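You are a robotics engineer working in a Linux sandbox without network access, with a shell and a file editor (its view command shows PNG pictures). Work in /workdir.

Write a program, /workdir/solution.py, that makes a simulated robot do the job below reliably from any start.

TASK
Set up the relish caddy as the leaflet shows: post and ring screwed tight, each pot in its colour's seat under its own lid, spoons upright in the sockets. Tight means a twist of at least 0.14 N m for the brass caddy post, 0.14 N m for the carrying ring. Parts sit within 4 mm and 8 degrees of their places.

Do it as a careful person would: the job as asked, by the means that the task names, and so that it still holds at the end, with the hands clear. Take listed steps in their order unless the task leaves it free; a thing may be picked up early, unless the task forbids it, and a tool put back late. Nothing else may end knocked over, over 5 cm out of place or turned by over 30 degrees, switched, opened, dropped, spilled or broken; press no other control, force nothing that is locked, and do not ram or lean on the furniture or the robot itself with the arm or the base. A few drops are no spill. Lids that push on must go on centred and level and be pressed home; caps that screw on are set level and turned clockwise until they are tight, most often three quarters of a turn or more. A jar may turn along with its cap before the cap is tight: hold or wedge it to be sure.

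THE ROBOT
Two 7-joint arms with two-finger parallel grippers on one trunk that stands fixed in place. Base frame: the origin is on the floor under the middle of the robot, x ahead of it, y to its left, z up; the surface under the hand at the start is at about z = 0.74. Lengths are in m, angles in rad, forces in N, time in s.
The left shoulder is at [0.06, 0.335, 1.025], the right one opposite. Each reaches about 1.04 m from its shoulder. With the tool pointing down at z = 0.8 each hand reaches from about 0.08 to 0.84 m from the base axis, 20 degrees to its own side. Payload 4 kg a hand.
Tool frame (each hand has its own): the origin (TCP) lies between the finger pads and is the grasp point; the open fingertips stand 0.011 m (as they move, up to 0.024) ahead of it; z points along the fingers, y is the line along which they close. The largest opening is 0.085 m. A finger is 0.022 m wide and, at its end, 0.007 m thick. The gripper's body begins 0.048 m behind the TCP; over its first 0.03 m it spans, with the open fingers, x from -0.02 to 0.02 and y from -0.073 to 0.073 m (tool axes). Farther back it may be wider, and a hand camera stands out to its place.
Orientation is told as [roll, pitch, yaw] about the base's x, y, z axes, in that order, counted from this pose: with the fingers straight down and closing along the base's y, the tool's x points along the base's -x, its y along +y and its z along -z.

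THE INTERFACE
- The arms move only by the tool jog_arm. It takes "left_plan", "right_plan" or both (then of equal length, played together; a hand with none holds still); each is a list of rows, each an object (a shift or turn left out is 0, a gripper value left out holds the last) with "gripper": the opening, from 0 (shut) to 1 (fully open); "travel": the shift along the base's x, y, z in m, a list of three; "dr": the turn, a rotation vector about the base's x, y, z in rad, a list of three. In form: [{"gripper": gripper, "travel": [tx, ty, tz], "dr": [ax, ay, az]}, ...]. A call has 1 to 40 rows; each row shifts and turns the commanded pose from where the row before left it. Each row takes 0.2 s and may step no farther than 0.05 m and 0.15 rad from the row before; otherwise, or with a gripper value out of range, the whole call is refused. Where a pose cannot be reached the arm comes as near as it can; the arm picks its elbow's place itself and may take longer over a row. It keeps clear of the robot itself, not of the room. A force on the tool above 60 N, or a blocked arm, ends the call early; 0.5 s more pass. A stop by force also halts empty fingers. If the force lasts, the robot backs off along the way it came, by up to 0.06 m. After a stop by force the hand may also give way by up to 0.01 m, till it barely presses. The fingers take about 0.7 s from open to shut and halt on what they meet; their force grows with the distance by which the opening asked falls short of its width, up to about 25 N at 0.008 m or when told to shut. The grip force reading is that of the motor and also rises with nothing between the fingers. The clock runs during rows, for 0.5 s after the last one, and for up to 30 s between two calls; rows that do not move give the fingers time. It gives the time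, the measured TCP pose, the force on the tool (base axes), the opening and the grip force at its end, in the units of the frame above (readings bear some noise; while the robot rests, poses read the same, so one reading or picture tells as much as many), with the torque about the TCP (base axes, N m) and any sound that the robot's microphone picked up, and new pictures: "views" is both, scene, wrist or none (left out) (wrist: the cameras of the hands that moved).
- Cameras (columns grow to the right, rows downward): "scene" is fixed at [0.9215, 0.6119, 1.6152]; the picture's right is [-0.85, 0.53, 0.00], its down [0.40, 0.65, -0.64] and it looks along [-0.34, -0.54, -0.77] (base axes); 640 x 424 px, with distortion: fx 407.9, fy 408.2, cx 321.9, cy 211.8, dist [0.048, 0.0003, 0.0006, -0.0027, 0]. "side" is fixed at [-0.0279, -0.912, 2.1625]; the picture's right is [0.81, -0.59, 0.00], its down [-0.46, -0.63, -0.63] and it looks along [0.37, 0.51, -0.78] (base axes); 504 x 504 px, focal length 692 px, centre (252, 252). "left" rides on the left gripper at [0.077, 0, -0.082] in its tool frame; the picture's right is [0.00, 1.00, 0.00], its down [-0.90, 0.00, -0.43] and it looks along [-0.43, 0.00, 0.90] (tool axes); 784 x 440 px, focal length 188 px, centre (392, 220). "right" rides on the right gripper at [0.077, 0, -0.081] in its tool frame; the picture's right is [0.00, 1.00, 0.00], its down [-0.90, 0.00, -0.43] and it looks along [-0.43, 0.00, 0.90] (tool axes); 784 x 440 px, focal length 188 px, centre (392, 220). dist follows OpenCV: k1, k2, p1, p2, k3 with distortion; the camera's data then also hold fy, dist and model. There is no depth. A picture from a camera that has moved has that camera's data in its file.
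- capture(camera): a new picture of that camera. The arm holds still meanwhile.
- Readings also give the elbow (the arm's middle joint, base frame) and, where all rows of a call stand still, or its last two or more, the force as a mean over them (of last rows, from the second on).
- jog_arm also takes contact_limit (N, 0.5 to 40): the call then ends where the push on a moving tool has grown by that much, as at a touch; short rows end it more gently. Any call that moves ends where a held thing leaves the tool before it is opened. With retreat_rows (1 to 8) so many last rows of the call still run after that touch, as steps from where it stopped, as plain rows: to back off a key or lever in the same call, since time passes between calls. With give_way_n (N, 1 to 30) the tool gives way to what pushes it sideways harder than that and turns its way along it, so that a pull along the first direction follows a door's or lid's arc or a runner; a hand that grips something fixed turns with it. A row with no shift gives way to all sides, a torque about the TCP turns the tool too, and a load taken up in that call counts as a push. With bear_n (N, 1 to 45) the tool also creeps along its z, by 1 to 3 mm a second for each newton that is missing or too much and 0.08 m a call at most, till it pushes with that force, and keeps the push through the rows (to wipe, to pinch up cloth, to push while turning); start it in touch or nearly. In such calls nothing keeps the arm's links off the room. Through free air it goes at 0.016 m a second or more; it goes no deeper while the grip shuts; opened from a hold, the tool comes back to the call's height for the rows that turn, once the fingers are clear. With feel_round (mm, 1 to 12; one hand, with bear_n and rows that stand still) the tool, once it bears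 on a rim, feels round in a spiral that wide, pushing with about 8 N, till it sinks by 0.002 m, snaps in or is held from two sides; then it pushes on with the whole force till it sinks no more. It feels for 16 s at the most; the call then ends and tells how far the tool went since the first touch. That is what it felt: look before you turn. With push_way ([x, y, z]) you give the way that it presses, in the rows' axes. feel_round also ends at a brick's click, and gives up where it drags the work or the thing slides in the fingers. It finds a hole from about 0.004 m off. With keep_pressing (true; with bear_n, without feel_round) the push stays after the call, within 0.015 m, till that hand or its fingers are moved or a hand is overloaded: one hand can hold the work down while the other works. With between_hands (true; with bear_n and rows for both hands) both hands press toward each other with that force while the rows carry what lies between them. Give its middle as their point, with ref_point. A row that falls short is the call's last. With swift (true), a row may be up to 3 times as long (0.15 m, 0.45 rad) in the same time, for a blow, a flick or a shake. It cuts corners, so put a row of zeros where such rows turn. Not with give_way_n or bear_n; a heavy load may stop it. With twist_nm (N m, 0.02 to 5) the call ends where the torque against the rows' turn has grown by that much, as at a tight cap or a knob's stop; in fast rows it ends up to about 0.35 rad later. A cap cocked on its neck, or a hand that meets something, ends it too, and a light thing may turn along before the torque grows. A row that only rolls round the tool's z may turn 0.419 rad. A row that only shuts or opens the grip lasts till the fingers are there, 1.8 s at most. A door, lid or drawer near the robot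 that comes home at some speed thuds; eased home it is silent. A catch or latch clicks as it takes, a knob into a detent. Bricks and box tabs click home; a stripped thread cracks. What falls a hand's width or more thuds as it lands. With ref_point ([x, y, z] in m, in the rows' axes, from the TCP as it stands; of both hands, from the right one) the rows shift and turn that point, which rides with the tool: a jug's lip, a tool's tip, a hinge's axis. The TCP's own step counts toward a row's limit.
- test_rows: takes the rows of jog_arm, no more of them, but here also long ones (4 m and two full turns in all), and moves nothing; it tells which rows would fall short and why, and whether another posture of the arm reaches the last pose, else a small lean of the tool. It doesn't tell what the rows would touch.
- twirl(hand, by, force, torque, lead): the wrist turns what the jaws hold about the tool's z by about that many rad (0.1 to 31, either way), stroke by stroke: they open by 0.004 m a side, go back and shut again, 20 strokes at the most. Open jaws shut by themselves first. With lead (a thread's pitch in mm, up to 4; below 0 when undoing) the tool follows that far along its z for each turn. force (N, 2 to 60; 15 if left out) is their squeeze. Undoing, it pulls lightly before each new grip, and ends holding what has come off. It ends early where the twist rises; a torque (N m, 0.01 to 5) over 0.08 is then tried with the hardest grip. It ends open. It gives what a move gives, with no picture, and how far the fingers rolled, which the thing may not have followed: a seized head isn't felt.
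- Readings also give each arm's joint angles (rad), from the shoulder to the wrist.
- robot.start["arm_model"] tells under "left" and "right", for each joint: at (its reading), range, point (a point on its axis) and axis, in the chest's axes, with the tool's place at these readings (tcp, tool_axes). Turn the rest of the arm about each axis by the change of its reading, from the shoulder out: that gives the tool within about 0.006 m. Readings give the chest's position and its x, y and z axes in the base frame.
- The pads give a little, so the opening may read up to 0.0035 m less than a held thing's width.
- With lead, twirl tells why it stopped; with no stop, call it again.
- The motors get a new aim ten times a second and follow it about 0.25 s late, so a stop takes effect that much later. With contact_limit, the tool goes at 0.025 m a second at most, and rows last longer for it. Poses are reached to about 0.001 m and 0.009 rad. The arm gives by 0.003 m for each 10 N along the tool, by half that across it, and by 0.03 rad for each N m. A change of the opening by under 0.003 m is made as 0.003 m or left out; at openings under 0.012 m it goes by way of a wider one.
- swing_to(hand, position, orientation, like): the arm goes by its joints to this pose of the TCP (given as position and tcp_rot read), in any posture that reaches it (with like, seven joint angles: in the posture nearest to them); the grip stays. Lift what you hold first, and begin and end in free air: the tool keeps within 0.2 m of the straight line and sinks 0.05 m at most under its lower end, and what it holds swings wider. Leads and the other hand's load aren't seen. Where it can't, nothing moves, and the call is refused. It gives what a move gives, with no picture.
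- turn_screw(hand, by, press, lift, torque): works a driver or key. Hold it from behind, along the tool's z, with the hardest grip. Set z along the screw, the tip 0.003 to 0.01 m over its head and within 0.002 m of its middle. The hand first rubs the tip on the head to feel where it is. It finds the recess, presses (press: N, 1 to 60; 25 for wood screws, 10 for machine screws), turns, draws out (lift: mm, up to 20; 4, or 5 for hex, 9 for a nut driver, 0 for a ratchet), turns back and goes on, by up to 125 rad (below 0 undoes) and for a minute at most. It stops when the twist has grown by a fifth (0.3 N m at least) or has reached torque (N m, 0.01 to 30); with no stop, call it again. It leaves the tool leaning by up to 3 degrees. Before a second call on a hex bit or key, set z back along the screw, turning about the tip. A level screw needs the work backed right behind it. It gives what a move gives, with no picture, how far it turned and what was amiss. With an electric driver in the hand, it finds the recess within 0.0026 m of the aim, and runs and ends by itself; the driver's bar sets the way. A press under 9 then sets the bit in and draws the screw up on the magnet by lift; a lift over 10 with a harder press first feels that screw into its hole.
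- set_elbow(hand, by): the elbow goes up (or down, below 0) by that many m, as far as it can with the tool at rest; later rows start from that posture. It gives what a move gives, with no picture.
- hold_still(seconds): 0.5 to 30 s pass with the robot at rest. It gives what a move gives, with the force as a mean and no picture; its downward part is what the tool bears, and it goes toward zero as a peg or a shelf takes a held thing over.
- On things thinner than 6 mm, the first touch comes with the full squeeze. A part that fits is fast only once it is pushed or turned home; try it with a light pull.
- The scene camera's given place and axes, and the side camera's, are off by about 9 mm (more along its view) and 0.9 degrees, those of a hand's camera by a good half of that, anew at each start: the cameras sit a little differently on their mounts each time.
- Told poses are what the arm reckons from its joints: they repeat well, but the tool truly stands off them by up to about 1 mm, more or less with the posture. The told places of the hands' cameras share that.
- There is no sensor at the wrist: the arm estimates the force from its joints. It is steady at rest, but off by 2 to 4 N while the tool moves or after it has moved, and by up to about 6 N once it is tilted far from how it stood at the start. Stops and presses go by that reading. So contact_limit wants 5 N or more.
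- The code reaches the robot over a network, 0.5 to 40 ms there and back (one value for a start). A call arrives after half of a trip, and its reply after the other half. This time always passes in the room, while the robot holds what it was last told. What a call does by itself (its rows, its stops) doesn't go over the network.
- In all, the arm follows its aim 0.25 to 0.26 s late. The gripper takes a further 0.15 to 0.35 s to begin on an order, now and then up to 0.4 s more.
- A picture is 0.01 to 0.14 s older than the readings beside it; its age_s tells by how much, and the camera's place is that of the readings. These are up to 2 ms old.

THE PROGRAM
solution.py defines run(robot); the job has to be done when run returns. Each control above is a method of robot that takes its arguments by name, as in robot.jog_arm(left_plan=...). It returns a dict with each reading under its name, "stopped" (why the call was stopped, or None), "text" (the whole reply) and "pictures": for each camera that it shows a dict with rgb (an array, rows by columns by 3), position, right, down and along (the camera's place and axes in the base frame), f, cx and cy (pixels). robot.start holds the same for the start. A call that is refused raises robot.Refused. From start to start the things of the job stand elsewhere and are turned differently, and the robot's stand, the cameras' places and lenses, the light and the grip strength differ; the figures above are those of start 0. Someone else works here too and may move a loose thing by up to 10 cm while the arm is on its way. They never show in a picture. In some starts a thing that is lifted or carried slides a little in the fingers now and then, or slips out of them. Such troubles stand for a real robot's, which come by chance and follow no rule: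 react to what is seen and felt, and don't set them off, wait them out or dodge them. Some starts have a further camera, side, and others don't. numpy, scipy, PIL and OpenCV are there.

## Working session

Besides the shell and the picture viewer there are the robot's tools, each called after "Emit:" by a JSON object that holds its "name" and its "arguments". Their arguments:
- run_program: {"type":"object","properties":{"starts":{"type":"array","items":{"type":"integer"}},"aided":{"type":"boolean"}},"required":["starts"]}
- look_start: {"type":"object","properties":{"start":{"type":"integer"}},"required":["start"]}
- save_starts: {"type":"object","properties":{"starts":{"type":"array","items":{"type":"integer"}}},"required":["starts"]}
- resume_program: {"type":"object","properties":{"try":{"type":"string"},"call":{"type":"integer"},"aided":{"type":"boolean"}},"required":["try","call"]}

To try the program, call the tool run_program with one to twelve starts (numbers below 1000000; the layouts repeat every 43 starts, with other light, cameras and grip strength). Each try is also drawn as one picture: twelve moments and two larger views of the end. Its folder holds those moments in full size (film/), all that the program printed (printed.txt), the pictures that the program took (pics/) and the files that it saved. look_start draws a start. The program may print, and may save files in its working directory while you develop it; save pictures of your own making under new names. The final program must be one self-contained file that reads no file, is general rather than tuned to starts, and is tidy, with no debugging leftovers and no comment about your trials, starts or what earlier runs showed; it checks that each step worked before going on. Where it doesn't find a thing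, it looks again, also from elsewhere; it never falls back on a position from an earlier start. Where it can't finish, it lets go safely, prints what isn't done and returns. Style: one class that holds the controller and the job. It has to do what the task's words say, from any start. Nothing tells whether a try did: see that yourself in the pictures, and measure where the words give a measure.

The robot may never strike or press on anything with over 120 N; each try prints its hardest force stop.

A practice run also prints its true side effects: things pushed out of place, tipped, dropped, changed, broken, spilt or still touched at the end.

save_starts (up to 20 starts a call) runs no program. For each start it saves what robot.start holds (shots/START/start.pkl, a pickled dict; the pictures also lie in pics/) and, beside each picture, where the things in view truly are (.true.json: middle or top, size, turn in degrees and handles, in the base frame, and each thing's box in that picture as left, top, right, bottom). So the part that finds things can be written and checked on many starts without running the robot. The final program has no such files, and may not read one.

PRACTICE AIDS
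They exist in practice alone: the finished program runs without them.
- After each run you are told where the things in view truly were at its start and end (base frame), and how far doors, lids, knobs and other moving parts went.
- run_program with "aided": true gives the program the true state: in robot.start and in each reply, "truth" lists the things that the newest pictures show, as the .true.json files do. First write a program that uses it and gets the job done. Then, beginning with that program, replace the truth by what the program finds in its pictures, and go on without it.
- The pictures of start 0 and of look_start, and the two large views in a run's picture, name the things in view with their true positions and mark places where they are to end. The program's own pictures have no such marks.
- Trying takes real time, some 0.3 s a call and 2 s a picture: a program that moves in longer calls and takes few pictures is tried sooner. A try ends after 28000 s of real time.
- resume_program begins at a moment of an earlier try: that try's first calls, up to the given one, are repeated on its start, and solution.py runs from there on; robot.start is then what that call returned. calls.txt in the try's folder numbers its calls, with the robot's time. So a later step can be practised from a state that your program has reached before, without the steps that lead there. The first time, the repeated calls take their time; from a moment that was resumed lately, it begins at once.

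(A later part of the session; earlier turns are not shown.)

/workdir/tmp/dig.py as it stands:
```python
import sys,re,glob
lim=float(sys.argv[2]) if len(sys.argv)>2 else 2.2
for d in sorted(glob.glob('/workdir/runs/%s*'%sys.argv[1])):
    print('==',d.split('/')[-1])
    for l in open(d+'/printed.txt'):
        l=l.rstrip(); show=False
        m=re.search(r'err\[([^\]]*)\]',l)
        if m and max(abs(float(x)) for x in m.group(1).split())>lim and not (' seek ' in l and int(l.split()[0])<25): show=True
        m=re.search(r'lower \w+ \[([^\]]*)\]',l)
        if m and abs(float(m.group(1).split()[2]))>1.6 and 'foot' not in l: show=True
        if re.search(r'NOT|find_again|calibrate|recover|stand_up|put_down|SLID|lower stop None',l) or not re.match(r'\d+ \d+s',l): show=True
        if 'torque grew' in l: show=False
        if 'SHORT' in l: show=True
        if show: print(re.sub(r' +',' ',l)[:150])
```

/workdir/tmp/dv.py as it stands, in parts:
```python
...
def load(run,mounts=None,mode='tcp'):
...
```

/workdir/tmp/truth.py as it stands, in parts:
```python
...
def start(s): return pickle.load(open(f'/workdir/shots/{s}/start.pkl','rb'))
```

Emit:
{"name": "run_program", "arguments": {"starts": [20,27,32,2,9], "aided": true}}

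```text
start 20: the program ran to its end; ended at 503 s after 205 calls; force stops 0; side effects: none; picture: runs/017_start20/film.png
truly, at the start (base frame, m): caddy foot middle [0.671, 0.138, 0.773], turned 28.0 degrees; caddy turntable middle [0.615, 0.465, 0.761], turned -55.0 degrees; red relish pot middle [0.631, -0.21, 0.771], turned -92.0 degrees; red pot lid middle [0.544, -0.13, 0.759], turned -92.0 degrees; green relish pot middle [0.636, -0.058, 0.771], turned -92.0 degrees; green pot lid middle [0.539, -0.282, 0.759], turned -92.0 degrees; yellow relish pot middle [0.629, -0.285, 0.771], turned -92.0 degrees; yellow pot lid middle [0.547, -0.055, 0.759], turned -92.0 degrees; blue relish pot middle [0.634, -0.134, 0.771], turned -92.0 degrees; blue pot lid middle [0.541, -0.206, 0.759], turned -92.0 degrees; relish spoon middle [0.718, -0.084, 0.793], turned -92.0 degrees; relish spoon middle [0.716, -0.144, 0.793], turned -92.0 degrees; relish spoon middle [0.714, -0.204, 0.793], turned -92.0 degrees; relish spoon middle [0.712, -0.264, 0.793], turned -92.0 degrees; brass caddy post middle [0.69, 0.315, 0.791], turned -90.0 degrees; carrying ring middle [0.54, 0.315, 0.771], turned -90.0 degrees
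truly, at the end (base frame, m): caddy foot middle [0.671, 0.138, 0.773], turned 28.0 degrees; caddy turntable middle [0.671, 0.138, 0.778], turned -23.0 degrees; red relish pot middle [0.616, 0.116, 0.795], turned -78.0 degrees; red pot lid middle [0.544, -0.13, 0.759], turned -92.0 degrees; green relish pot middle [0.653, -0.046, 0.771], turned -55.0 degrees; green pot lid middle [0.539, -0.282, 0.759], turned -92.0 degrees; yellow relish pot middle [0.629, -0.285, 0.771], turned -92.0 degrees; yellow pot lid middle [0.547, -0.055, 0.759], turned -92.0 degrees; blue relish pot middle [0.672, -0.094, 0.777], turned -102.0 degrees; blue pot lid middle [0.541, -0.206, 0.759], turned -92.0 degrees; relish spoon middle [0.718, -0.084, 0.793], turned -92.0 degrees; relish spoon middle [0.716, -0.144, 0.793], turned -92.0 degrees; relish spoon middle [0.714, -0.204, 0.793], turned -92.0 degrees; relish spoon middle [0.712, -0.264, 0.793], turned -92.0 degrees; brass caddy post middle [0.671, 0.138, 0.843], turned 170.0 degrees; carrying ring middle [0.671, 0.138, 0.909], turned 110.0 degrees
ntable ok 0.69/0.96/0.91 d0.5 err[0.8 0.3 0.5] dyaw -0.4
141 400s      seen ring 0.50/0.99/1.00 d0.6  err[0.4 0.5 0.0] dyaw 0.4
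144 411s      track turntable ok 0.64/0.99/0.79 d0.8 err[0.1 0.4 0.5] dyaw -0.3
144 411s present
152 423s      track turntable ok 0.65/0.99/0.87 d0.2 err[0.1 0.2 0.5] dyaw -0.1
152 423s pick red pot
154 426s      track red pot ok 0.77/0.99/1.00 d0.1 err[0.6 1.0 0.5]
157 430s      seen red pot 0.80/0.67/0.99 d0.4  err[1.0 0.9 0.5]
159 433s   SLID red pot [13.7 0.7 22.6] tilt 1 at [0.631, -0.209, 0.775]
159 433s set_in red pot
160 438s   SLID red pot [4.6 -0.5 -0.4] tilt 17 at [0.611, 0.114, 0.802]
163 441s      track turntable ok 0.48/0.99/0.53 d0.8 err[-0.6 0.5 -0.5] tilt 0.3/true 2 dyaw 0.2
163 441s      measure_load red pot ok 0.43/0.71/0.85 d25.4 err[-0.2 0.4 4.4] tilt 9.1/true 16
165 445s   lower stop [0.8 0.4 8.4] F [0.3, 0.4, -0.2] o 0.0464
169 451s find_again red pot
169 451s      seek red pot ok 0.50/0.72/0.56 d174.0 err[135.7 90.6 -53.5] tilt 0.0/true 8
169 451s pick red pot
   | 170 jog_arm right hand out of reach, approached as far as the arm can: row 9 (row 9: joint 4 at its end (1 is at the shoulder); short by 0.009 m and 0.017 rad)
170 455s   SHORT right [7.8 4.7 -116.1] [0.674, 1.299, -1.138, 0.072, 1.236, 1.293, 2.916] o 0.0628
171 455s      track red pot NOT 0.15/0.10/0.72 d8.6 err[134.7 90.6 -23.5]
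171 455s find_again red pot
175 460s      seek red pot ok 0.47/0.99/0.69 d156.2 err[6.1 1.9 -23.5]
177 464s      track red pot NOT 0.25/0.96/0.68 d10.5 err[6.1 1.9 -23.5]
177 464s find_again red pot
181 469s      seek red pot ok 0.50/0.99/0.69 d2.2 err[8.2 1.2 -23.5]
183 472s      track red pot NOT 0.14/0.99/0.68 d8.6 err[8.2 1.2 -23.5]
183 472s find_again red pot
187 478s      seek red pot ok 0.47/0.99/0.70 d2.7 err[7.6 3.8 -23.5]
189 481s      track red pot NOT 0.20/0.96/0.68 d9.6 err[7.6 3.8 -23.5]
189 481s find_again red pot
193 486s      seek red pot ok 0.55/0.99/0.69 d3.4 err[4.2 3.5 -23.5]
195 490s      track red pot NOT 0.19/0.92/0.69 d5.8 err[4.2 3.5 -23.5]
195 490s find_again red pot
199 495s      seek red pot ok 0.49/0.99/0.69 d5.0 err[8.9 1.5 -23.5]
201 498s      track red pot NOT 0.15/0.99/0.68 d6.2 err[8.9 1.5 -23.5]
201 498s find_again red pot
205 503s      seek red pot ok 0.45/0.99/0.69 d1.9 err[8.0 3.2 -23.5]
Stopped: could not take hold of the red pot
Not done: yellow pot, blue pot, red pot, green pot, yellow lid, blue lid, red lid, green lid, spoon 1, spoon 2, spoon 3, spoon 4
real 636 cpu 44 MB 264

start 27: the program ran to its end; ended at 902 s after 442 calls; force stops 0; side effects: none; picture: runs/017_start27/film.png
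truly, at the start (base frame, m): caddy foot middle [0.639, 0.09, 0.773], turned -154.0 degrees; caddy turntable middle [0.658, 0.446, 0.761], turned -52.0 degrees; red relish pot middle [0.68, -0.248, 0.771], turned -90.0 degrees; red pot lid middle [0.59, -0.172, 0.759], turned -90.0 degrees; green relish pot middle [0.68, -0.096, 0.771], turned -90.0 degrees; green pot lid middle [0.59, -0.324, 0.759], turned -90.0 degrees; yellow relish pot middle [0.68, -0.324, 0.771], turned -90.0 degrees; yellow pot lid middle [0.59, -0.096, 0.759], turned -90.0 degrees; blue relish pot middle [0.68, -0.172, 0.771], turned -90.0 degrees; blue pot lid middle [0.59, -0.248, 0.759], turned -90.0 degrees; relish spoon middle [0.762, -0.12, 0.793], turned -90.0 degrees; relish spoon middle [0.762, -0.18, 0.793], turned -90.0 degrees; relish spoon middle [0.762, -0.24, 0.793], turned -90.0 degrees; relish spoon middle [0.762, -0.3, 0.793], turned -90.0 degrees; brass caddy post middle [0.74, 0.299, 0.791], turned -87.0 degrees; carrying ring middle [0.59, 0.292, 0.771], turned -87.0 degrees
truly, at the end (base frame, m): caddy foot middle [0.639, 0.09, 0.773], turned -160.0 degrees; caddy turntable middle [0.639, 0.09, 0.777], turned 65.0 degrees; red relish pot middle [0.659, 0.033, 0.795], turned 12.0 degrees; red pot lid middle [0.658, 0.033, 0.831], turned 15.0 degrees; green relish pot middle [0.696, 0.109, 0.795], turned 108.0 degrees; green pot lid middle [0.696, 0.108, 0.831], turned 105.0 degrees; yellow relish pot middle [0.62, 0.146, 0.795], turned -168.0 degrees; yellow pot lid middle [0.621, 0.146, 0.831], turned -163.0 degrees; blue relish pot middle [0.582, 0.07, 0.795], turned -77.0 degrees; blue pot lid middle [0.583, 0.071, 0.831], turned -74.0 degrees; relish spoon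 middle [0.606, 0.011, 0.817], turned -49.0 degrees; relish spoon middle [0.718, 0.055, 0.817], turned 34.0 degrees; relish spoon middle [0.672, 0.166, 0.817], turned 134.0 degrees; relish spoon middle [0.56, 0.126, 0.817], turned -149.0 degrees; brass caddy post middle [0.639, 0.09, 0.843], turned 167.0 degrees; carrying ring middle [0.639, 0.09, 0.909], turned 104.0 degrees
  track turntable ok 0.58/0.80/0.51 d0.4 err[-0.3 0.1 0.5] dyaw -0.0
359 757s      seen spoon 4 0.61/0.56/0.74 d3.3  err[-1.3 0.8 -0.0] tilt 1.3/true 3 dyaw 7.1
359 757s present
367 772s      track turntable ok 0.67/0.80/0.48 d0.8 err[0.3 0.6 0.5] dyaw -0.4
367 772s pick spoon 3
369 775s      track spoon 3 ok 0.61/0.97/1.00 d1.2 err[-0.7 0.5 -0.0] dyaw -9.4
372 779s      seen spoon 3 0.77/0.97/1.00 d1.6  err[-2.7 1.4 -0.0] tilt 1.2/true 0 dyaw -8.4
374 782s set_in spoon 3
378 790s      track turntable ok 0.60/0.80/0.54 d0.4 err[-0.1 0.6 0.5] dyaw -0.4
378 790s      measure_load spoon 3 ok 0.71/0.80/0.31 d0.9 err[-0.6 -0.5 1.0] tilt 0.5/true 0 dyaw -9.4
383 797s   lower stop [-0.2 0.2 1.2] F [-2.6, 2.7, -0.2] o 0.0061
386 804s confirm spoon 3
387 804s      track turntable ok 0.55/0.80/0.49 d1.2 err[0.3 0.7 0.5] dyaw -0.0
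387 804s      seen spoon 3 0.69/0.80/0.74 d4.5  err[2.3 3.0 -0.0] tilt 0.7/true 3 dyaw -14.6
387 804s present
395 818s      track turntable ok 0.66/0.80/0.53 d1.1 err[-0.3 0.8 0.5] dyaw 0.3
395 818s pick spoon 2
397 821s      track spoon 2 ok 0.70/0.97/1.00 d1.0 err[-0.6 0.6 -0.0] dyaw -18.4
400 826s      seen spoon 2 0.76/0.97/0.99 d1.3  err[-2.9 0.8 -0.0] tilt 1.3/true 0 dyaw -13.9
402 828s set_in spoon 2
406 835s      track turntable ok 0.55/0.80/0.53 d0.2 err[-0.1 0.8 0.5] dyaw 0.3
406 835s      measure_load spoon 2 ok 0.69/0.80/0.31 d1.6 err[-0.6 0.1 1.0] tilt 0.7/true 0 dyaw -17.5
408 840s   lower stop [0.7 0.4 1.3] F [-0.2, 0.4, 1.2] o 0.0061
411 847s confirm spoon 2
412 847s      track turntable ok 0.58/0.80/0.51 d0.8 err[0.7 0.2 0.5] dyaw -0.3
412 847s      seen spoon 2 0.60/0.97/0.74 d0.9  err[1.0 1.2 -0.0] tilt 2.2/true 4 dyaw -19.1
412 847s present
420 862s      track turntable ok 0.65/0.80/0.48 d0.9 err[0.7 0.3 0.5] dyaw -0.5
420 862s pick spoon 1
422 864s      track spoon 1 ok 0.60/0.97/1.00 d1.8 err[-1.4 1.0 -0.0] dyaw -11.0
425 869s      seen spoon 1 0.78/0.97/0.97 d0.2  err[-2.0 0.9 -0.0] tilt 0.8/true 0 dyaw -9.0
427 872s set_in spoon 1
431 878s      track turntable ok 0.59/0.80/0.52 d0.9 err[-0.1 -0.0 0.5] dyaw -0.6
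431 878s      measure_load spoon 1 ok 0.72/0.80/0.31 d1.5 err[-1.5 -0.2 1.2] tilt 0.8/true 0 dyaw -10.8
436 885s   lower stop [0.4 0.6 1.2] F [-2.8, 0.6, 0.4] o 0.0061
439 892s confirm spoon 1
440 892s      track turntable ok 0.57/0.80/0.49 d0.8 err[-0.4 -0.3 0.5] dyaw -0.0
440 892s      seen spoon 1 0.57/0.71/0.83 d4.2  err[1.1 -0.3 -0.0] tilt 1.1/true 4 dyaw -6.4
The caddy is set up.
real 1267 cpu 52 MB 261

start 32: the program ran to its end; ended at 884 s after 439 calls; force stops 0; side effects: none; picture: runs/017_start32/film.png
truly, at the start (base frame, m): caddy foot middle [0.649, 0.237, 0.773], turned 145.0 degrees; caddy turntable middle [0.606, 0.578, 0.761], turned -52.0 degrees; red relish pot middle [0.629, -0.093, 0.771], turned -90.0 degrees; red pot lid middle [0.539, -0.017, 0.759], turned -90.0 degrees; green relish pot middle [0.629, 0.059, 0.771], turned -90.0 degrees; green pot lid middle [0.539, -0.169, 0.759], turned -90.0 degrees; yellow relish pot middle [0.629, -0.169, 0.771], turned -90.0 degrees; yellow pot lid middle [0.539, 0.059, 0.759], turned -90.0 degrees; blue relish pot middle [0.629, -0.017, 0.771], turned -90.0 degrees; blue pot lid middle [0.539, -0.093, 0.759], turned -90.0 degrees; relish spoon middle [0.712, 0.034, 0.793], turned -90.0 degrees; relish spoon middle [0.711, -0.026, 0.793], turned -90.0 degrees; relish spoon middle [0.711, -0.086, 0.793], turned -90.0 degrees; relish spoon middle [0.711, -0.146, 0.793], turned -90.0 degrees; brass caddy post middle [0.689, 0.432, 0.791], turned -87.0 degrees; carrying ring middle [0.539, 0.424, 0.771], turned -87.0 degrees
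truly, at the end (base frame, m): caddy foot middle [0.649, 0.237, 0.773], turned 145.0 degrees; caddy turntable middle [0.649, 0.237, 0.777], turned 73.0 degrees; red relish pot middle [0.676, 0.183, 0.795], turned 20.0 degrees; red pot lid middle [0.675, 0.182, 0.831], turned 23.0 degrees; green relish pot middle [0.702, 0.264, 0.795], turned 115.0 degrees; green pot lid middle [0.703, 0.263, 0.831], turned 113.0 degrees; yellow relish pot middle [0.622, 0.29, 0.795], turned -158.0 degrees; yellow pot lid middle [0.623, 0.29, 0.831], turned -155.0 degrees; blue relish pot middle [0.596, 0.209, 0.795], turned -70.0 degrees; blue pot lid middle [0.596, 0.21, 0.831], turned -66.0 degrees; relish spoon middle [0.625, 0.156, 0.817], turned -41.0 degrees; relish spoon middle [0.728, 0.21, 0.817], turned 46.0 degrees; relish spoon middle [0.673, 0.314, 0.817], turned 130.0 degrees; relish spoon middle [0.566, 0.262, 0.817], turned -140.0 degrees; brass caddy post middle [0.649, 0.237, 0.843], turned 174.0 degrees; carrying ring middle [0.649, 0.237, 0.909], turned 108.0 degrees
2/0.80/0.49 d0.3 err[-0.7 -0.7 0.5] dyaw 0.3
359 746s      seen spoon 4 0.75/0.97/0.74 d2.1  err[-0.9 -1.2 -0.0] tilt 0.4/true 2 dyaw 7.8
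359 746s present
367 761s      track turntable ok 0.55/0.80/0.51 d0.1 err[-0.8 0.3 0.5] dyaw 0.4
367 761s pick spoon 3
369 764s      track spoon 3 ok 0.67/0.97/1.00 d1.3 err[-1.4 0.5 -0.0] dyaw 0.1
372 768s      seen spoon 3 0.68/0.97/0.83 d0.4  err[-1.9 0.5 -0.0] dyaw -0.4
374 771s set_in spoon 3
378 777s      track turntable ok 0.53/0.80/0.53 d0.7 err[-0.6 -0.3 0.5] dyaw 0.3
378 777s      measure_load spoon 3 ok 0.67/0.80/0.32 d1.8 err[-0.2 -0.5 0.6] tilt 0.7/true 0 dyaw -0.3
383 784s   lower free [0.9 -0.0 0.8] F [-0.9, -2.2, 5.5] o 0.0059
386 791s confirm spoon 3
387 791s      track turntable ok 0.49/0.80/0.50 d0.2 err[-0.8 -1.2 0.5] dyaw -0.1
387 791s      seen spoon 3 0.60/0.97/0.74 d1.7  err[-1.0 -0.1 -0.0] tilt 2.1/true 3 dyaw -0.3
387 791s present
395 806s      track turntable ok 0.50/0.80/0.50 d1.9 err[0.5 0.0 0.5] dyaw 1.2
395 806s pick spoon 2
397 809s      track spoon 2 ok 0.65/0.97/1.00 d1.6 err[-1.6 0.1 -0.0] dyaw 4.3
400 813s      seen spoon 2 0.71/0.97/0.83 d0.6  err[-2.2 0.4 -0.0] dyaw 1.6
402 816s set_in spoon 2
406 822s      track turntable ok 0.51/0.80/0.53 d1.9 err[-0.8 -1.3 0.5] dyaw 0.3
406 822s      measure_load spoon 2 ok 0.73/0.80/0.32 d1.6 err[-1.5 -1.0 0.7] tilt 1.1/true 0 dyaw 4.0
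408 826s   lower free [0.9 0.4 0.3] F [-0.9, -2.8, 7.0] o 0.0059
411 833s confirm spoon 2
412 833s      track turntable ok 0.51/0.80/0.50 d0.1 err[-0.7 -1.3 0.5] dyaw -0.1
412 833s      seen spoon 2 0.62/0.97/0.74 d2.4  err[0.4 0.6 -0.0] tilt 1.4/true 2 dyaw -2.2
412 833s present
420 848s      track turntable ok 0.57/0.80/0.48 d0.7 err[-0.4 -0.8 0.5] dyaw 0.2
420 848s pick spoon 1
422 851s      track spoon 1 ok 0.60/0.97/1.00 d2.0 err[-2.9 0.2 -0.0] dyaw -12.7
425 855s      seen spoon 1 0.82/0.97/0.84 d0.4  err[-3.7 0.5 -0.0] dyaw -7.5
427 858s set_in spoon 1
428 861s   SLID spoon 1 [-2.2 0.1 1.8] tilt 0 at [0.626, 0.158, 0.863]
431 864s      track turntable ok 0.53/0.80/0.51 d0.2 err[-0.2 -0.9 0.5] dyaw 0.1
431 864s      measure_load spoon 1 ok 0.70/0.80/0.35 d2.7 err[-0.9 -0.8 0.3] tilt 1.1/true 0 dyaw -13.3
433 869s   lower stop [0.2 0.4 0.2] F [-0.2, -0.6, 3.6] o 0.0059
436 875s confirm spoon 1
437 875s      track turntable ok 0.49/0.80/0.51 d0.3 err[-0.4 -1.0 0.5] dyaw 0.0
437 875s      seen spoon 1 0.68/0.97/0.74 d1.0  err[-1.3 -0.9 -0.0] tilt 1.2/true 0 dyaw -6.3
The caddy is set up.
real 1260 cpu 55 MB 264

start 2: the program ran to its end; ended at 906 s after 459 calls; force stops 0; side effects: none; picture: runs/017_start2/film.png
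truly, at the start (base frame, m): caddy foot middle [0.7, 0.124, 0.773], turned 96.0 degrees; caddy turntable middle [0.645, 0.422, 0.761], turned -51.0 degrees; red relish pot middle [0.68, -0.229, 0.771], turned -87.0 degrees; red pot lid middle [0.587, -0.157, 0.759], turned -87.0 degrees; green relish pot middle [0.674, -0.077, 0.771], turned -87.0 degrees; green pot lid middle [0.594, -0.308, 0.759], turned -87.0 degrees; yellow relish pot middle [0.684, -0.304, 0.771], turned -87.0 degrees; yellow pot lid middle [0.584, -0.081, 0.759], turned -87.0 degrees; blue relish pot middle [0.677, -0.153, 0.771], turned -87.0 degrees; blue pot lid middle [0.59, -0.233, 0.759], turned -87.0 degrees; relish spoon middle [0.757, -0.097, 0.793], turned -87.0 degrees; relish spoon middle [0.759, -0.157, 0.793], turned -87.0 degrees; relish spoon middle [0.762, -0.217, 0.793], turned -87.0 degrees; relish spoon middle [0.765, -0.277, 0.793], turned -87.0 degrees; brass caddy post middle [0.732, 0.278, 0.791], turned -86.0 degrees; carrying ring middle [0.582, 0.267, 0.771], turned -86.0 degrees
truly, at the end (base frame, m): caddy foot middle [0.7, 0.124, 0.773], turned 96.0 degrees; caddy turntable middle [0.7, 0.123, 0.777], turned 64.0 degrees; red relish pot middle [0.719, 0.066, 0.795], turned 13.0 degrees; red pot lid middle [0.718, 0.066, 0.831], turned 17.0 degrees; green relish pot middle [0.758, 0.142, 0.795], turned 113.0 degrees; green pot lid middle [0.758, 0.141, 0.831], turned 109.0 degrees; yellow relish pot middle [0.681, 0.181, 0.795], turned -162.0 degrees; yellow pot lid middle [0.682, 0.181, 0.831], turned -163.0 degrees; blue relish pot middle [0.643, 0.105, 0.795], turned -76.0 degrees; blue pot lid middle [0.643, 0.106, 0.831], turned -72.0 degrees;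 relish spoon middle [0.664, 0.048, 0.817], turned -47.0 degrees; relish spoon middle [0.773, 0.088, 0.817], turned 46.0 degrees; relish spoon middle [0.736, 0.202, 0.817], turned 143.0 degrees; relish spoon middle [0.623, 0.157, 0.817], turned -150.0 degrees; brass caddy post middle [0.7, 0.124, 0.843], turned 174.0 degrees; carrying ring middle [0.7, 0.124, 0.909], turned 108.0 degrees
1] F [-0.7, 1.2, 4.5] o 0.006
377 765s confirm spoon 4
378 765s      track turntable ok 0.49/0.80/0.51 d0.8 err[-1.0 -0.4 0.5] dyaw 0.3
378 765s      seen spoon 4 0.72/0.97/0.74 d1.8  err[-2.8 -0.8 -0.0] dyaw -10.2
378 765s present
386 779s      track turntable ok 0.57/0.80/0.48 d1.1 err[-0.4 0.5 0.5] dyaw -0.3
386 779s pick spoon 3
388 783s      track spoon 3 ok 0.62/0.97/1.00 d1.3 err[-1.6 -0.0 -0.0] dyaw 9.2
391 787s      seen spoon 3 0.75/0.96/1.00 d1.0  err[-3.1 0.4 -0.0] tilt 0.8/true 0 dyaw 8.9
393 790s set_in spoon 3
397 797s      track turntable ok 0.51/0.80/0.55 d0.6 err[-0.7 -0.1 0.5] dyaw -0.2
397 797s      measure_load spoon 3 ok 0.59/0.80/0.33 d1.9 err[-0.5 -0.7 0.9] dyaw 9.3
400 802s   lower stop [0.8 -0.1 1.1] F [-2.0, 0.6, 3.3] o 0.006
403 809s confirm spoon 3
404 809s      track turntable ok 0.49/0.80/0.51 d0.5 err[-1.0 0.3 0.5] dyaw 0.1
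404 809s      seen spoon 3 0.62/0.96/0.74 d0.8  err[-1.6 0.2 -0.0] dyaw 7.3
404 809s present
412 824s      track turntable ok 0.55/0.80/0.50 d0.6 err[-0.4 0.3 0.5] dyaw 0.2
412 824s pick spoon 2
414 826s      track spoon 2 ok 0.65/0.97/1.00 d0.9 err[-0.1 -0.3 -0.0] dyaw -7.1
417 831s      seen spoon 2 0.70/0.97/1.00 d2.0  err[-2.5 0.3 -0.0] tilt 0.6/true 0 dyaw -10.0
419 834s set_in spoon 2
423 840s      track turntable ok 0.50/0.80/0.53 d0.4 err[-0.7 -0.0 0.5] dyaw 0.0
423 840s      measure_load spoon 2 ok 0.53/0.80/0.31 d1.4 err[-0.9 0.1 0.4] tilt 1.5/true 1 dyaw -7.5
428 847s   lower stop [0.1 -0.4 0.5] F [-0.3, 1.5, 3.8] o 0.006
431 854s confirm spoon 2
432 854s      track turntable ok 0.47/0.80/0.51 d0.4 err[-1.1 -0.0 0.5] dyaw 0.6
432 854s      seen spoon 2 0.65/0.97/0.74 d2.3  err[-1.1 0.8 -0.0] tilt 1.8/true 4 dyaw -10.3
432 854s present
440 869s      track turntable ok 0.55/0.80/0.43 d1.0 err[-0.2 0.4 0.5] dyaw -0.1
440 869s pick spoon 1
442 872s      track spoon 1 ok 0.53/0.97/1.00 d0.9 err[-1.9 0.3 -0.0] dyaw 2.5
445 876s      seen spoon 1 0.82/0.97/1.00 d0.6  err[-3.0 0.2 -0.0] tilt 0.6/true 0 dyaw 6.5
447 879s set_in spoon 1
451 885s      track turntable ok 0.50/0.80/0.53 d0.4 err[-0.4 0.1 0.5] dyaw -0.2
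451 885s      measure_load spoon 1 ok 0.59/0.80/0.31 d1.3 err[-1.6 -0.2 0.6] dyaw 3.0
453 890s   lower stop [-0.6 0.6 0.8] F [-0.2, 0.4, 1.8] o 0.006
456 897s confirm spoon 1
457 897s      track turntable ok 0.38/0.80/0.48 d0.7 err[-0.8 -0.4 0.5] dyaw -3.1
457 897s      seen spoon 1 0.67/0.97/0.74 d3.2  err[-2.2 -0.3 -0.0] tilt 0.6/true 0 dyaw 0.9
The caddy is set up.
real 1230 cpu 56 MB 262

start 9: the program ran to its end; ended at 919 s after 447 calls; force stops 0; side effects: none; picture: runs/017_start9/film.png
truly, at the start (base frame, m): caddy foot middle [0.536, 0.142, 0.773], turned 0.0 degrees; caddy turntable middle [0.613, 0.47, 0.761], turned -56.0 degrees; red relish pot middle [0.627, -0.209, 0.771], turned -89.0 degrees; red pot lid middle [0.536, -0.135, 0.759], turned -89.0 degrees; green relish pot middle [0.624, -0.057, 0.771], turned -89.0 degrees; green pot lid middle [0.539, -0.287, 0.759], turned -89.0 degrees; yellow relish pot middle [0.629, -0.285, 0.771], turned -89.0 degrees; yellow pot lid middle [0.534, -0.059, 0.759], turned -89.0 degrees; blue relish pot middle [0.626, -0.133, 0.771], turned -89.0 degrees; blue pot lid middle [0.537, -0.211, 0.759], turned -89.0 degrees; relish spoon middle [0.707, -0.079, 0.793], turned -89.0 degrees; relish spoon middle [0.708, -0.139, 0.793], turned -89.0 degrees; relish spoon middle [0.709, -0.199, 0.793], turned -89.0 degrees; relish spoon middle [0.71, -0.259, 0.793], turned -89.0 degrees; brass caddy post middle [0.686, 0.319, 0.791], turned -91.0 degrees; carrying ring middle [0.536, 0.321, 0.771], turned -91.0 degrees
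truly, at the end (base frame, m): caddy foot middle [0.538, 0.141, 0.773], turned -12.0 degrees; caddy turntable middle [0.539, 0.141, 0.777], turned 74.0 degrees; red relish pot middle [0.567, 0.088, 0.795], turned 22.0 degrees; red pot lid middle [0.566, 0.088, 0.831], turned 25.0 degrees; green relish pot middle [0.592, 0.169, 0.795], turned 117.0 degrees; green pot lid middle [0.592, 0.168, 0.831], turned 114.0 degrees; yellow relish pot middle [0.511, 0.194, 0.795], turned -157.0 degrees; yellow pot lid middle [0.512, 0.194, 0.831], turned -153.0 degrees; blue relish pot middle [0.485, 0.113, 0.795], turned -67.0 degrees; blue pot lid middle [0.485, 0.114, 0.831], turned -64.0 degrees; relish spoon middle [0.515, 0.06, 0.817], turned -39.0 degrees; relish spoon middle [0.62, 0.115, 0.817], turned 54.0 degrees; relish spoon middle [0.559, 0.22, 0.817], turned 147.0 degrees; relish spoon middle [0.457, 0.161, 0.817], turned -140.0 degrees; brass caddy post middle [0.538, 0.141, 0.843], turned 157.0 degrees; carrying ring middle [0.538, 0.141, 0.909], turned 97.0 degrees
    seen spoon 4 0.75/0.73/0.74 d0.6  err[-1.8 0.8 -0.0] tilt 0.7/true 0 dyaw -11.8
366 770s present
374 786s      track turntable ok 0.60/0.80/0.47 d0.5 err[-1.1 0.7 0.5] dyaw -0.0
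374 786s pick spoon 3
376 790s      track spoon 3 ok 0.67/0.97/1.00 d2.0 err[-1.4 0.9 -0.0] dyaw -9.1
379 794s      seen spoon 3 0.74/0.97/1.00 d0.4  err[-1.8 0.8 -0.0] dyaw -9.0
381 797s set_in spoon 3
385 804s      track turntable ok 0.56/0.80/0.54 d0.1 err[-1.2 0.6 0.5] dyaw 0.1
385 804s      measure_load spoon 3 ok 0.70/0.80/0.35 d2.4 err[-1.3 0.9 0.3] tilt 0.7/true 0 dyaw -9.0
388 810s   lower stop [1.1 -0.5 1.0] F [0.0, 0.6, 2.9] o 0.0059
391 817s confirm spoon 3
392 817s      track turntable ok 0.51/0.80/0.50 d0.2 err[-1.3 0.5 0.5] dyaw -0.5
392 817s      seen spoon 3 0.73/0.77/0.74 d0.8  err[-1.0 1.2 -0.0] tilt 0.6/true 0 dyaw -10.9
392 817s present
400 832s      track turntable ok 0.61/0.80/0.49 d0.4 err[-1.5 -0.0 0.5] dyaw 0.5
400 832s pick spoon 2
402 836s      track spoon 2 ok 0.70/0.97/1.00 d2.5 err[-2.0 0.1 -0.0] dyaw -0.9
405 840s      seen spoon 2 0.79/0.97/1.00 d0.7  err[-1.7 0.7 -0.0] dyaw -1.3
407 843s   SLID spoon 2 [-2.3 -1.5 1.4] tilt 0 at [0.708, -0.14, 0.823]
407 843s set_in spoon 2
411 850s      track turntable ok 0.56/0.80/0.53 d0.9 err[-0.8 0.6 0.5] dyaw 0.4
411 850s      measure_load spoon 2 ok 0.67/0.80/0.33 d2.3 err[-1.2 1.4 0.5] dyaw -1.1
413 855s   lower free [1.1 0.0 0.3] F [0.4, -1.1, 6.0] o 0.0059
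416 862s confirm spoon 2
417 862s      track turntable ok 0.53/0.80/0.51 d0.7 err[-1.5 0.8 0.5] dyaw -0.3
417 862s      seen spoon 2 0.66/0.70/0.75 d1.3  err[-2.2 0.8 -0.0] tilt 1.0/true 1 dyaw 0.3
417 862s present
425 878s      track turntable ok 0.59/0.80/0.45 d1.2 err[-2.0 -0.3 0.5] dyaw -0.2
425 878s pick spoon 1
427 881s      track spoon 1 ok 0.63/0.97/1.00 d3.0 err[-2.9 0.5 -0.0] dyaw -2.3
430 885s      seen spoon 1 0.76/0.97/1.00 d1.5  err[-4.1 0.7 -0.0] dyaw -1.9
432 888s   SLID spoon 1 [-2.7 -0.8 1.4] tilt 0 at [0.707, -0.079, 0.824]
432 888s set_in spoon 1
436 895s      track turntable ok 0.56/0.80/0.52 d0.6 err[-1.5 -0.1 0.5] dyaw -0.3
436 895s      measure_load spoon 1 ok 0.65/0.89/0.39 d1.4 err[-1.4 1.6 0.3] tilt 0.7/true 0 dyaw -2.0
441 902s   lower free [1.4 0.2 -0.5] F [0.6, 0.0, 6.4] o 0.0059
444 909s confirm spoon 1
445 909s      track turntable ok 0.53/0.80/0.49 d0.4 err[-1.9 0.1 0.5] dyaw -0.0
445 909s      seen spoon 1 0.69/0.76/0.75 d0.8  err[-2.3 -0.3 -0.0] tilt 1.2/true 2 dyaw -0.8
The caddy is set up.
real 1351 cpu 54 MB 265
```

```bash
cd /workdir; python3 tmp/dig.py 017 3.2 | cut -c1-140 | grep -v calibrate | head -120
```

```text
== 017_start2
 | 85 twirl fingers rolled: 0.017 | strokes: 2 | stopped: the twist at the wrist rose to the torque asked for
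 | 135 twirl fingers rolled: 0.035 | strokes: 2 | stopped: the twist at the wrist rose to the torque asked for
260 585s track green lid NOT 0.16/0.55/1.00 d5.7 err[-24.1 -17.2 0.0]
260 585s find_again green lid
369 748s track turntable NOT 0.31/0.80/0.46 d5.4 err[-1.1 0.2 0.5] dyaw 0.6
The caddy is set up.
real 1230 cpu 56 MB 262
== 017_start20
 | 88 twirl fingers rolled: 0.017 | strokes: 2 | stopped: the twist at the wrist rose to the torque asked for
137 386s SHORT left [0.1 0.7 -0.0] [0.288, 0.904, -0.042, 0.815, 0.033, 1.424, 0.873] o 0.0057
 | 138 twirl fingers rolled: 0.035 | strokes: 2 | stopped: the twist at the wrist rose to the torque asked for
159 433s SLID red pot [13.7 0.7 22.6] tilt 1 at [0.631, -0.209, 0.775]
160 438s SLID red pot [4.6 -0.5 -0.4] tilt 17 at [0.611, 0.114, 0.802]
163 441s measure_load red pot ok 0.43/0.71/0.85 d25.4 err[-0.2 0.4 4.4] tilt 9.1/true 16
165 445s lower stop [0.8 0.4 8.4] F [0.3, 0.4, -0.2] o 0.0464
169 451s find_again red pot
169 451s seek red pot ok 0.50/0.72/0.56 d174.0 err[135.7 90.6 -53.5] tilt 0.0/true 8
 | 170 jog_arm right hand out of reach, approached as far as the arm can: row 9 (row 9: joint 4 at its end (1 is at the shoulder); short by 
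170 455s SHORT right [7.8 4.7 -116.1] [0.674, 1.299, -1.138, 0.072, 1.236, 1.293, 2.916] o 0.0628
171 455s track red pot NOT 0.15/0.10/0.72 d8.6 err[134.7 90.6 -23.5]
171 455s find_again red pot
175 460s seek red pot ok 0.47/0.99/0.69 d156.2 err[6.1 1.9 -23.5]
177 464s track red pot NOT 0.25/0.96/0.68 d10.5 err[6.1 1.9 -23.5]
177 464s find_again red pot
181 469s seek red pot ok 0.50/0.99/0.69 d2.2 err[8.2 1.2 -23.5]
183 472s track red pot NOT 0.14/0.99/0.68 d8.6 err[8.2 1.2 -23.5]
183 472s find_again red pot
187 478s seek red pot ok 0.47/0.99/0.70 d2.7 err[7.6 3.8 -23.5]
189 481s track red pot NOT 0.20/0.96/0.68 d9.6 err[7.6 3.8 -23.5]
189 481s find_again red pot
193 486s seek red pot ok 0.55/0.99/0.69 d3.4 err[4.2 3.5 -23.5]
195 490s track red pot NOT 0.19/0.92/0.69 d5.8 err[4.2 3.5 -23.5]
195 490s find_again red pot
199 495s seek red pot ok 0.49/0.99/0.69 d5.0 err[8.9 1.5 -23.5]
201 498s track red pot NOT 0.15/0.99/0.68 d6.2 err[8.9 1.5 -23.5]
201 498s find_again red pot
205 503s seek red pot ok 0.45/0.99/0.69 d1.9 err[8.0 3.2 -23.5]
Stopped: could not take hold of the red pot
Not done: yellow pot, blue pot, red pot, green pot, yellow lid, blue lid, red lid, green lid, spoon 1, spoon 2, spoon 3, spoon 4
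real 636 cpu 44 MB 264
== 017_start27
87 243s SHORT left [-0.3 -0.1 -0.2] [0.215, 0.944, -0.428, 1.002, 0.361, 1.26, 1.649] o 0.0253
 | 88 twirl fingers rolled: 0.017 | strokes: 2 | stopped: the twist at the wrist rose to the torque asked for
 | 135 twirl fingers rolled: 0.035 | strokes: 2 | stopped: the twist at the wrist rose to the torque asked for
The caddy is set up.
real 1267 cpu 52 MB 261
== 017_start32
72 193s SHORT left [0.4 -0.6 -0.1] [-0.044, 0.869, -0.421, 1.155, 0.344, 1.183, 1.108] o 0.0251
 | 73 twirl fingers rolled: 0.803 | strokes: 1
85 246s SHORT left [0.0 -0.7 0.0] [-0.07, 0.883, -0.483, 1.155, 0.4, 1.192, 1.6] o 0.0257
 | 86 twirl fingers rolled: 0.017 | strokes: 2 | stopped: the twist at the wrist rose to the torque asked for
 | 136 twirl fingers rolled: 0.035 | strokes: 2 | stopped: the twist at the wrist rose to the torque asked for
349 727s SLID spoon 4 [-2.0 0.5 1.5] tilt 0 at [0.711, -0.145, 0.823]
425 855s seen spoon 1 0.82/0.97/0.84 d0.4 err[-3.7 0.5 -0.0] dyaw -7.5
428 861s SLID spoon 1 [-2.2 0.1 1.8] tilt 0 at [0.626, 0.158, 0.863]
The caddy is set up.
real 1260 cpu 55 MB 264
== 017_start9
89 246s SHORT left [0.3 -1.1 0.2] [0.037, 0.735, -0.578, 1.513, 0.447, 1.03, 1.529] o 0.0252
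 | 90 twirl fingers rolled: 0.035 | strokes: 2 | stopped: the twist at the wrist rose to the torque asked for
118 325s SHORT left [0.5 -0.2 0.1] [0.068, 0.639, -0.527, 1.429, 0.332, 1.162, 0.976] o 0.0056
 | 119 twirl fingers rolled: 0.803 | strokes: 1
139 397s SHORT left [-1.6 0.9 -0.4] [0.15, 0.621, -0.38, 1.422, 0.237, 1.148, 0.812] o 0.0056
 | 140 twirl fingers rolled: 0.035 | strokes: 2 | stopped: the twist at the wrist rose to the torque asked for
355 749s SLID spoon 4 [-2.2 -0.7 1.6] tilt 0 at [0.711, -0.259, 0.823]
407 843s SLID spoon 2 [-2.3 -1.5 1.4] tilt 0 at [0.708, -0.14, 0.823]
430 885s seen spoon 1 0.76/0.97/1.00 d1.5 err[-4.1 0.7 -0.0] dyaw -1.9
432 888s SLID spoon 1 [-2.7 -0.8 1.4] tilt 0 at [0.707, -0.079, 0.824]
The caddy is set up.
real 1351 cpu 54 MB 265
```

View /workdir/runs/017_start20/film.png

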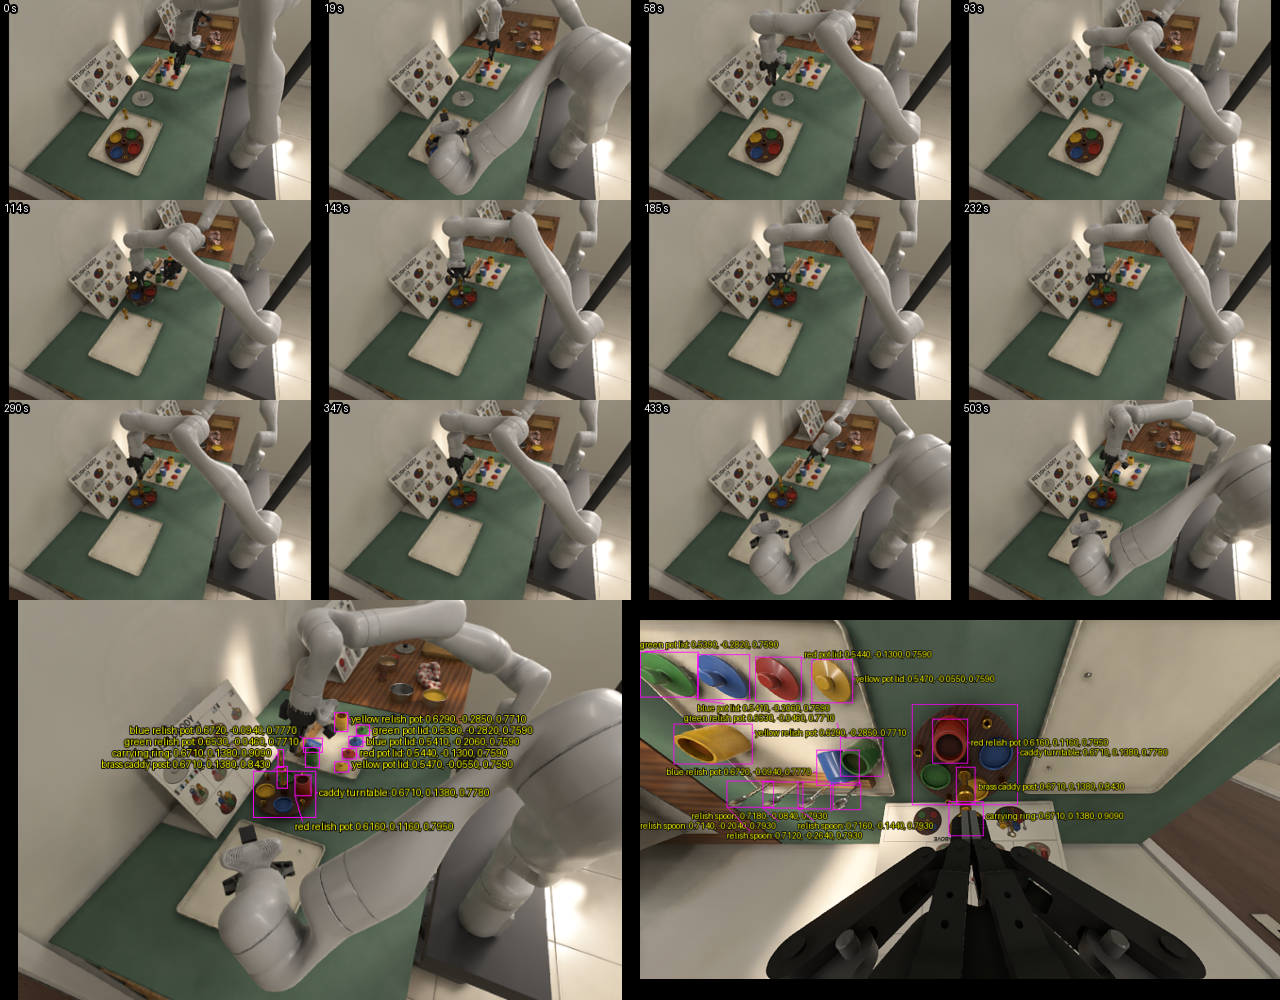

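```bash
cd /workdir
python3 - <<'E'
import pickle,numpy as np,glob,re
s=pickle.load(open('shots/0/start.pkl','rb'))
for h in('left','right'):
    m=s['arm_model'][h]
    print(h,[ (j['range'],np.round(j['axis'],2).tolist()) for j in (m['joints'] if 'joints' in m else m)][-3:])
import json
import collections
c=collections.Counter()
for k in range(43):
    t=json.load(open(glob.glob(f'shots/{k}/pics/*scene*.true.json')[0])); t=t if isinstance(t,list) else t['things']
    c[tuple(x['name'].split()[0] for x in sorted([x for x in t if 'relish pot' in x['name']],key=lambda x:-x['centre'][1]))]+=1
print(c)
E
grep -h "SLID" runs/015*/printed.txt | cut -c1-100; grep -B6 -A3 "left the tool" runs/014_start32/printed.txt | cut -c1-150; sed -n 36,46p runs/014_start32/calls.txt | cut -c1-200
```

```text
30 78s settle_foot
32 82s      track foot ok 0.66/0.99/0.93 d0.4 err[-0.3 1.4 0.5]
32 82s pick turntable
34 85s      track turntable ok 0.76/0.99/0.90 d0.2 err[-0.6 1.0 0.5] dyaw 0.1
37 88s      track turntable ok 0.69/0.99/0.75 d0.2 err[-0.4 1.1 0.5] dyaw 0.2
40 92s set_in turntable
   | 41 jog_arm stopped in row 5 (left hand): the held thing left the tool; the commanded pose is now the measured one
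41 94s   SHORT left [43.2 -338.2 -24.1] [-0.731, 0.932, -0.702, 1.124, 0.576, 1.272, 2.55] o 0.0
42 94s find_again turntable
42 94s      seek turntable ok 0.77/1.00/0.89 d101.1 err[-0.8 1.4 0.5] dyaw 0.3
36 88.0 s jog_arm
37 88.0 s capture
38 88.9 s jog_arm
39 90.9 s jog_arm
40 92.2 s jog_arm
41 93.5 s jog_arm
42 93.5 s capture
43 97.1 s jog_arm
44 97.1 s capture
45 98.0 s jog_arm
46 99.9 s jog_armTraceback (most recent call last):
  File "<stdin>", line 5, in <module>
TypeError: string indices must be integers, not 'str'
```

```bash
cd /workdir; python3 - <<'E'
import pickle,numpy as np,glob,re
s=pickle.load(open('shots/0/start.pkl','rb'))
print(str(s['arm_model']['right'])[:1500])
import json
import collections
c=collections.Counter()
for k in range(43):
    t=json.load(open(glob.glob(f'shots/{k}/pics/*scene*.true.json')[0])); t=t if isinstance(t,list) else t['things']
    c[tuple(x['name'].split()[0] for x in sorted([x for x in t if 'relish pot' in x['name']],key=lambda x:-x['centre'][1]))]+=1
print(c)
E
```

```text
{'at': [-0.64787, 0.59376, -1.4186, 1.40988, 0.58713, 1.61932, 2.43421], 'range': [[-3.05433, 3.05433], [-2.19911, 2.19911], [-3.05433, 3.05433], [0.03491, 2.53073], [-3.05433, 3.05433], [-2.04204, 2.04204], [-3.05433, 3.05433]], 'point': [[0.06, -0.33, -0.1284], [0.0568, -0.3343, 0.0], [0.1468, -0.4104, 0.1744], [0.237, -0.4775, 0.3523], [0.3917, -0.3383, 0.3661], [0.472, -0.2694, 0.3713], [0.472, -0.2692, 0.2038]], 'axis': [[0.0, 0.0, 1.0], [0.6035, 0.7974, 0.0], [-0.4461, 0.3376, -0.8289], [-0.5618, 0.6152, 0.553], [-0.7592, -0.6491, -0.0492], [-0.6498, 0.7601, -0.0003], [-0.0007, -0.0002, 1.0]], 'slides': [False, False, False, False, False, False, False], 'tcp': [0.4721, -0.2692, 0.0618], 'tool_axes': [[-1.0, 0.0001, -0.0007], [0.0001, 1.0, 0.0002],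 [0.0007, 0.0002, -1.0]]}
Counter({('green', 'blue', 'red', 'yellow'): 43})
```

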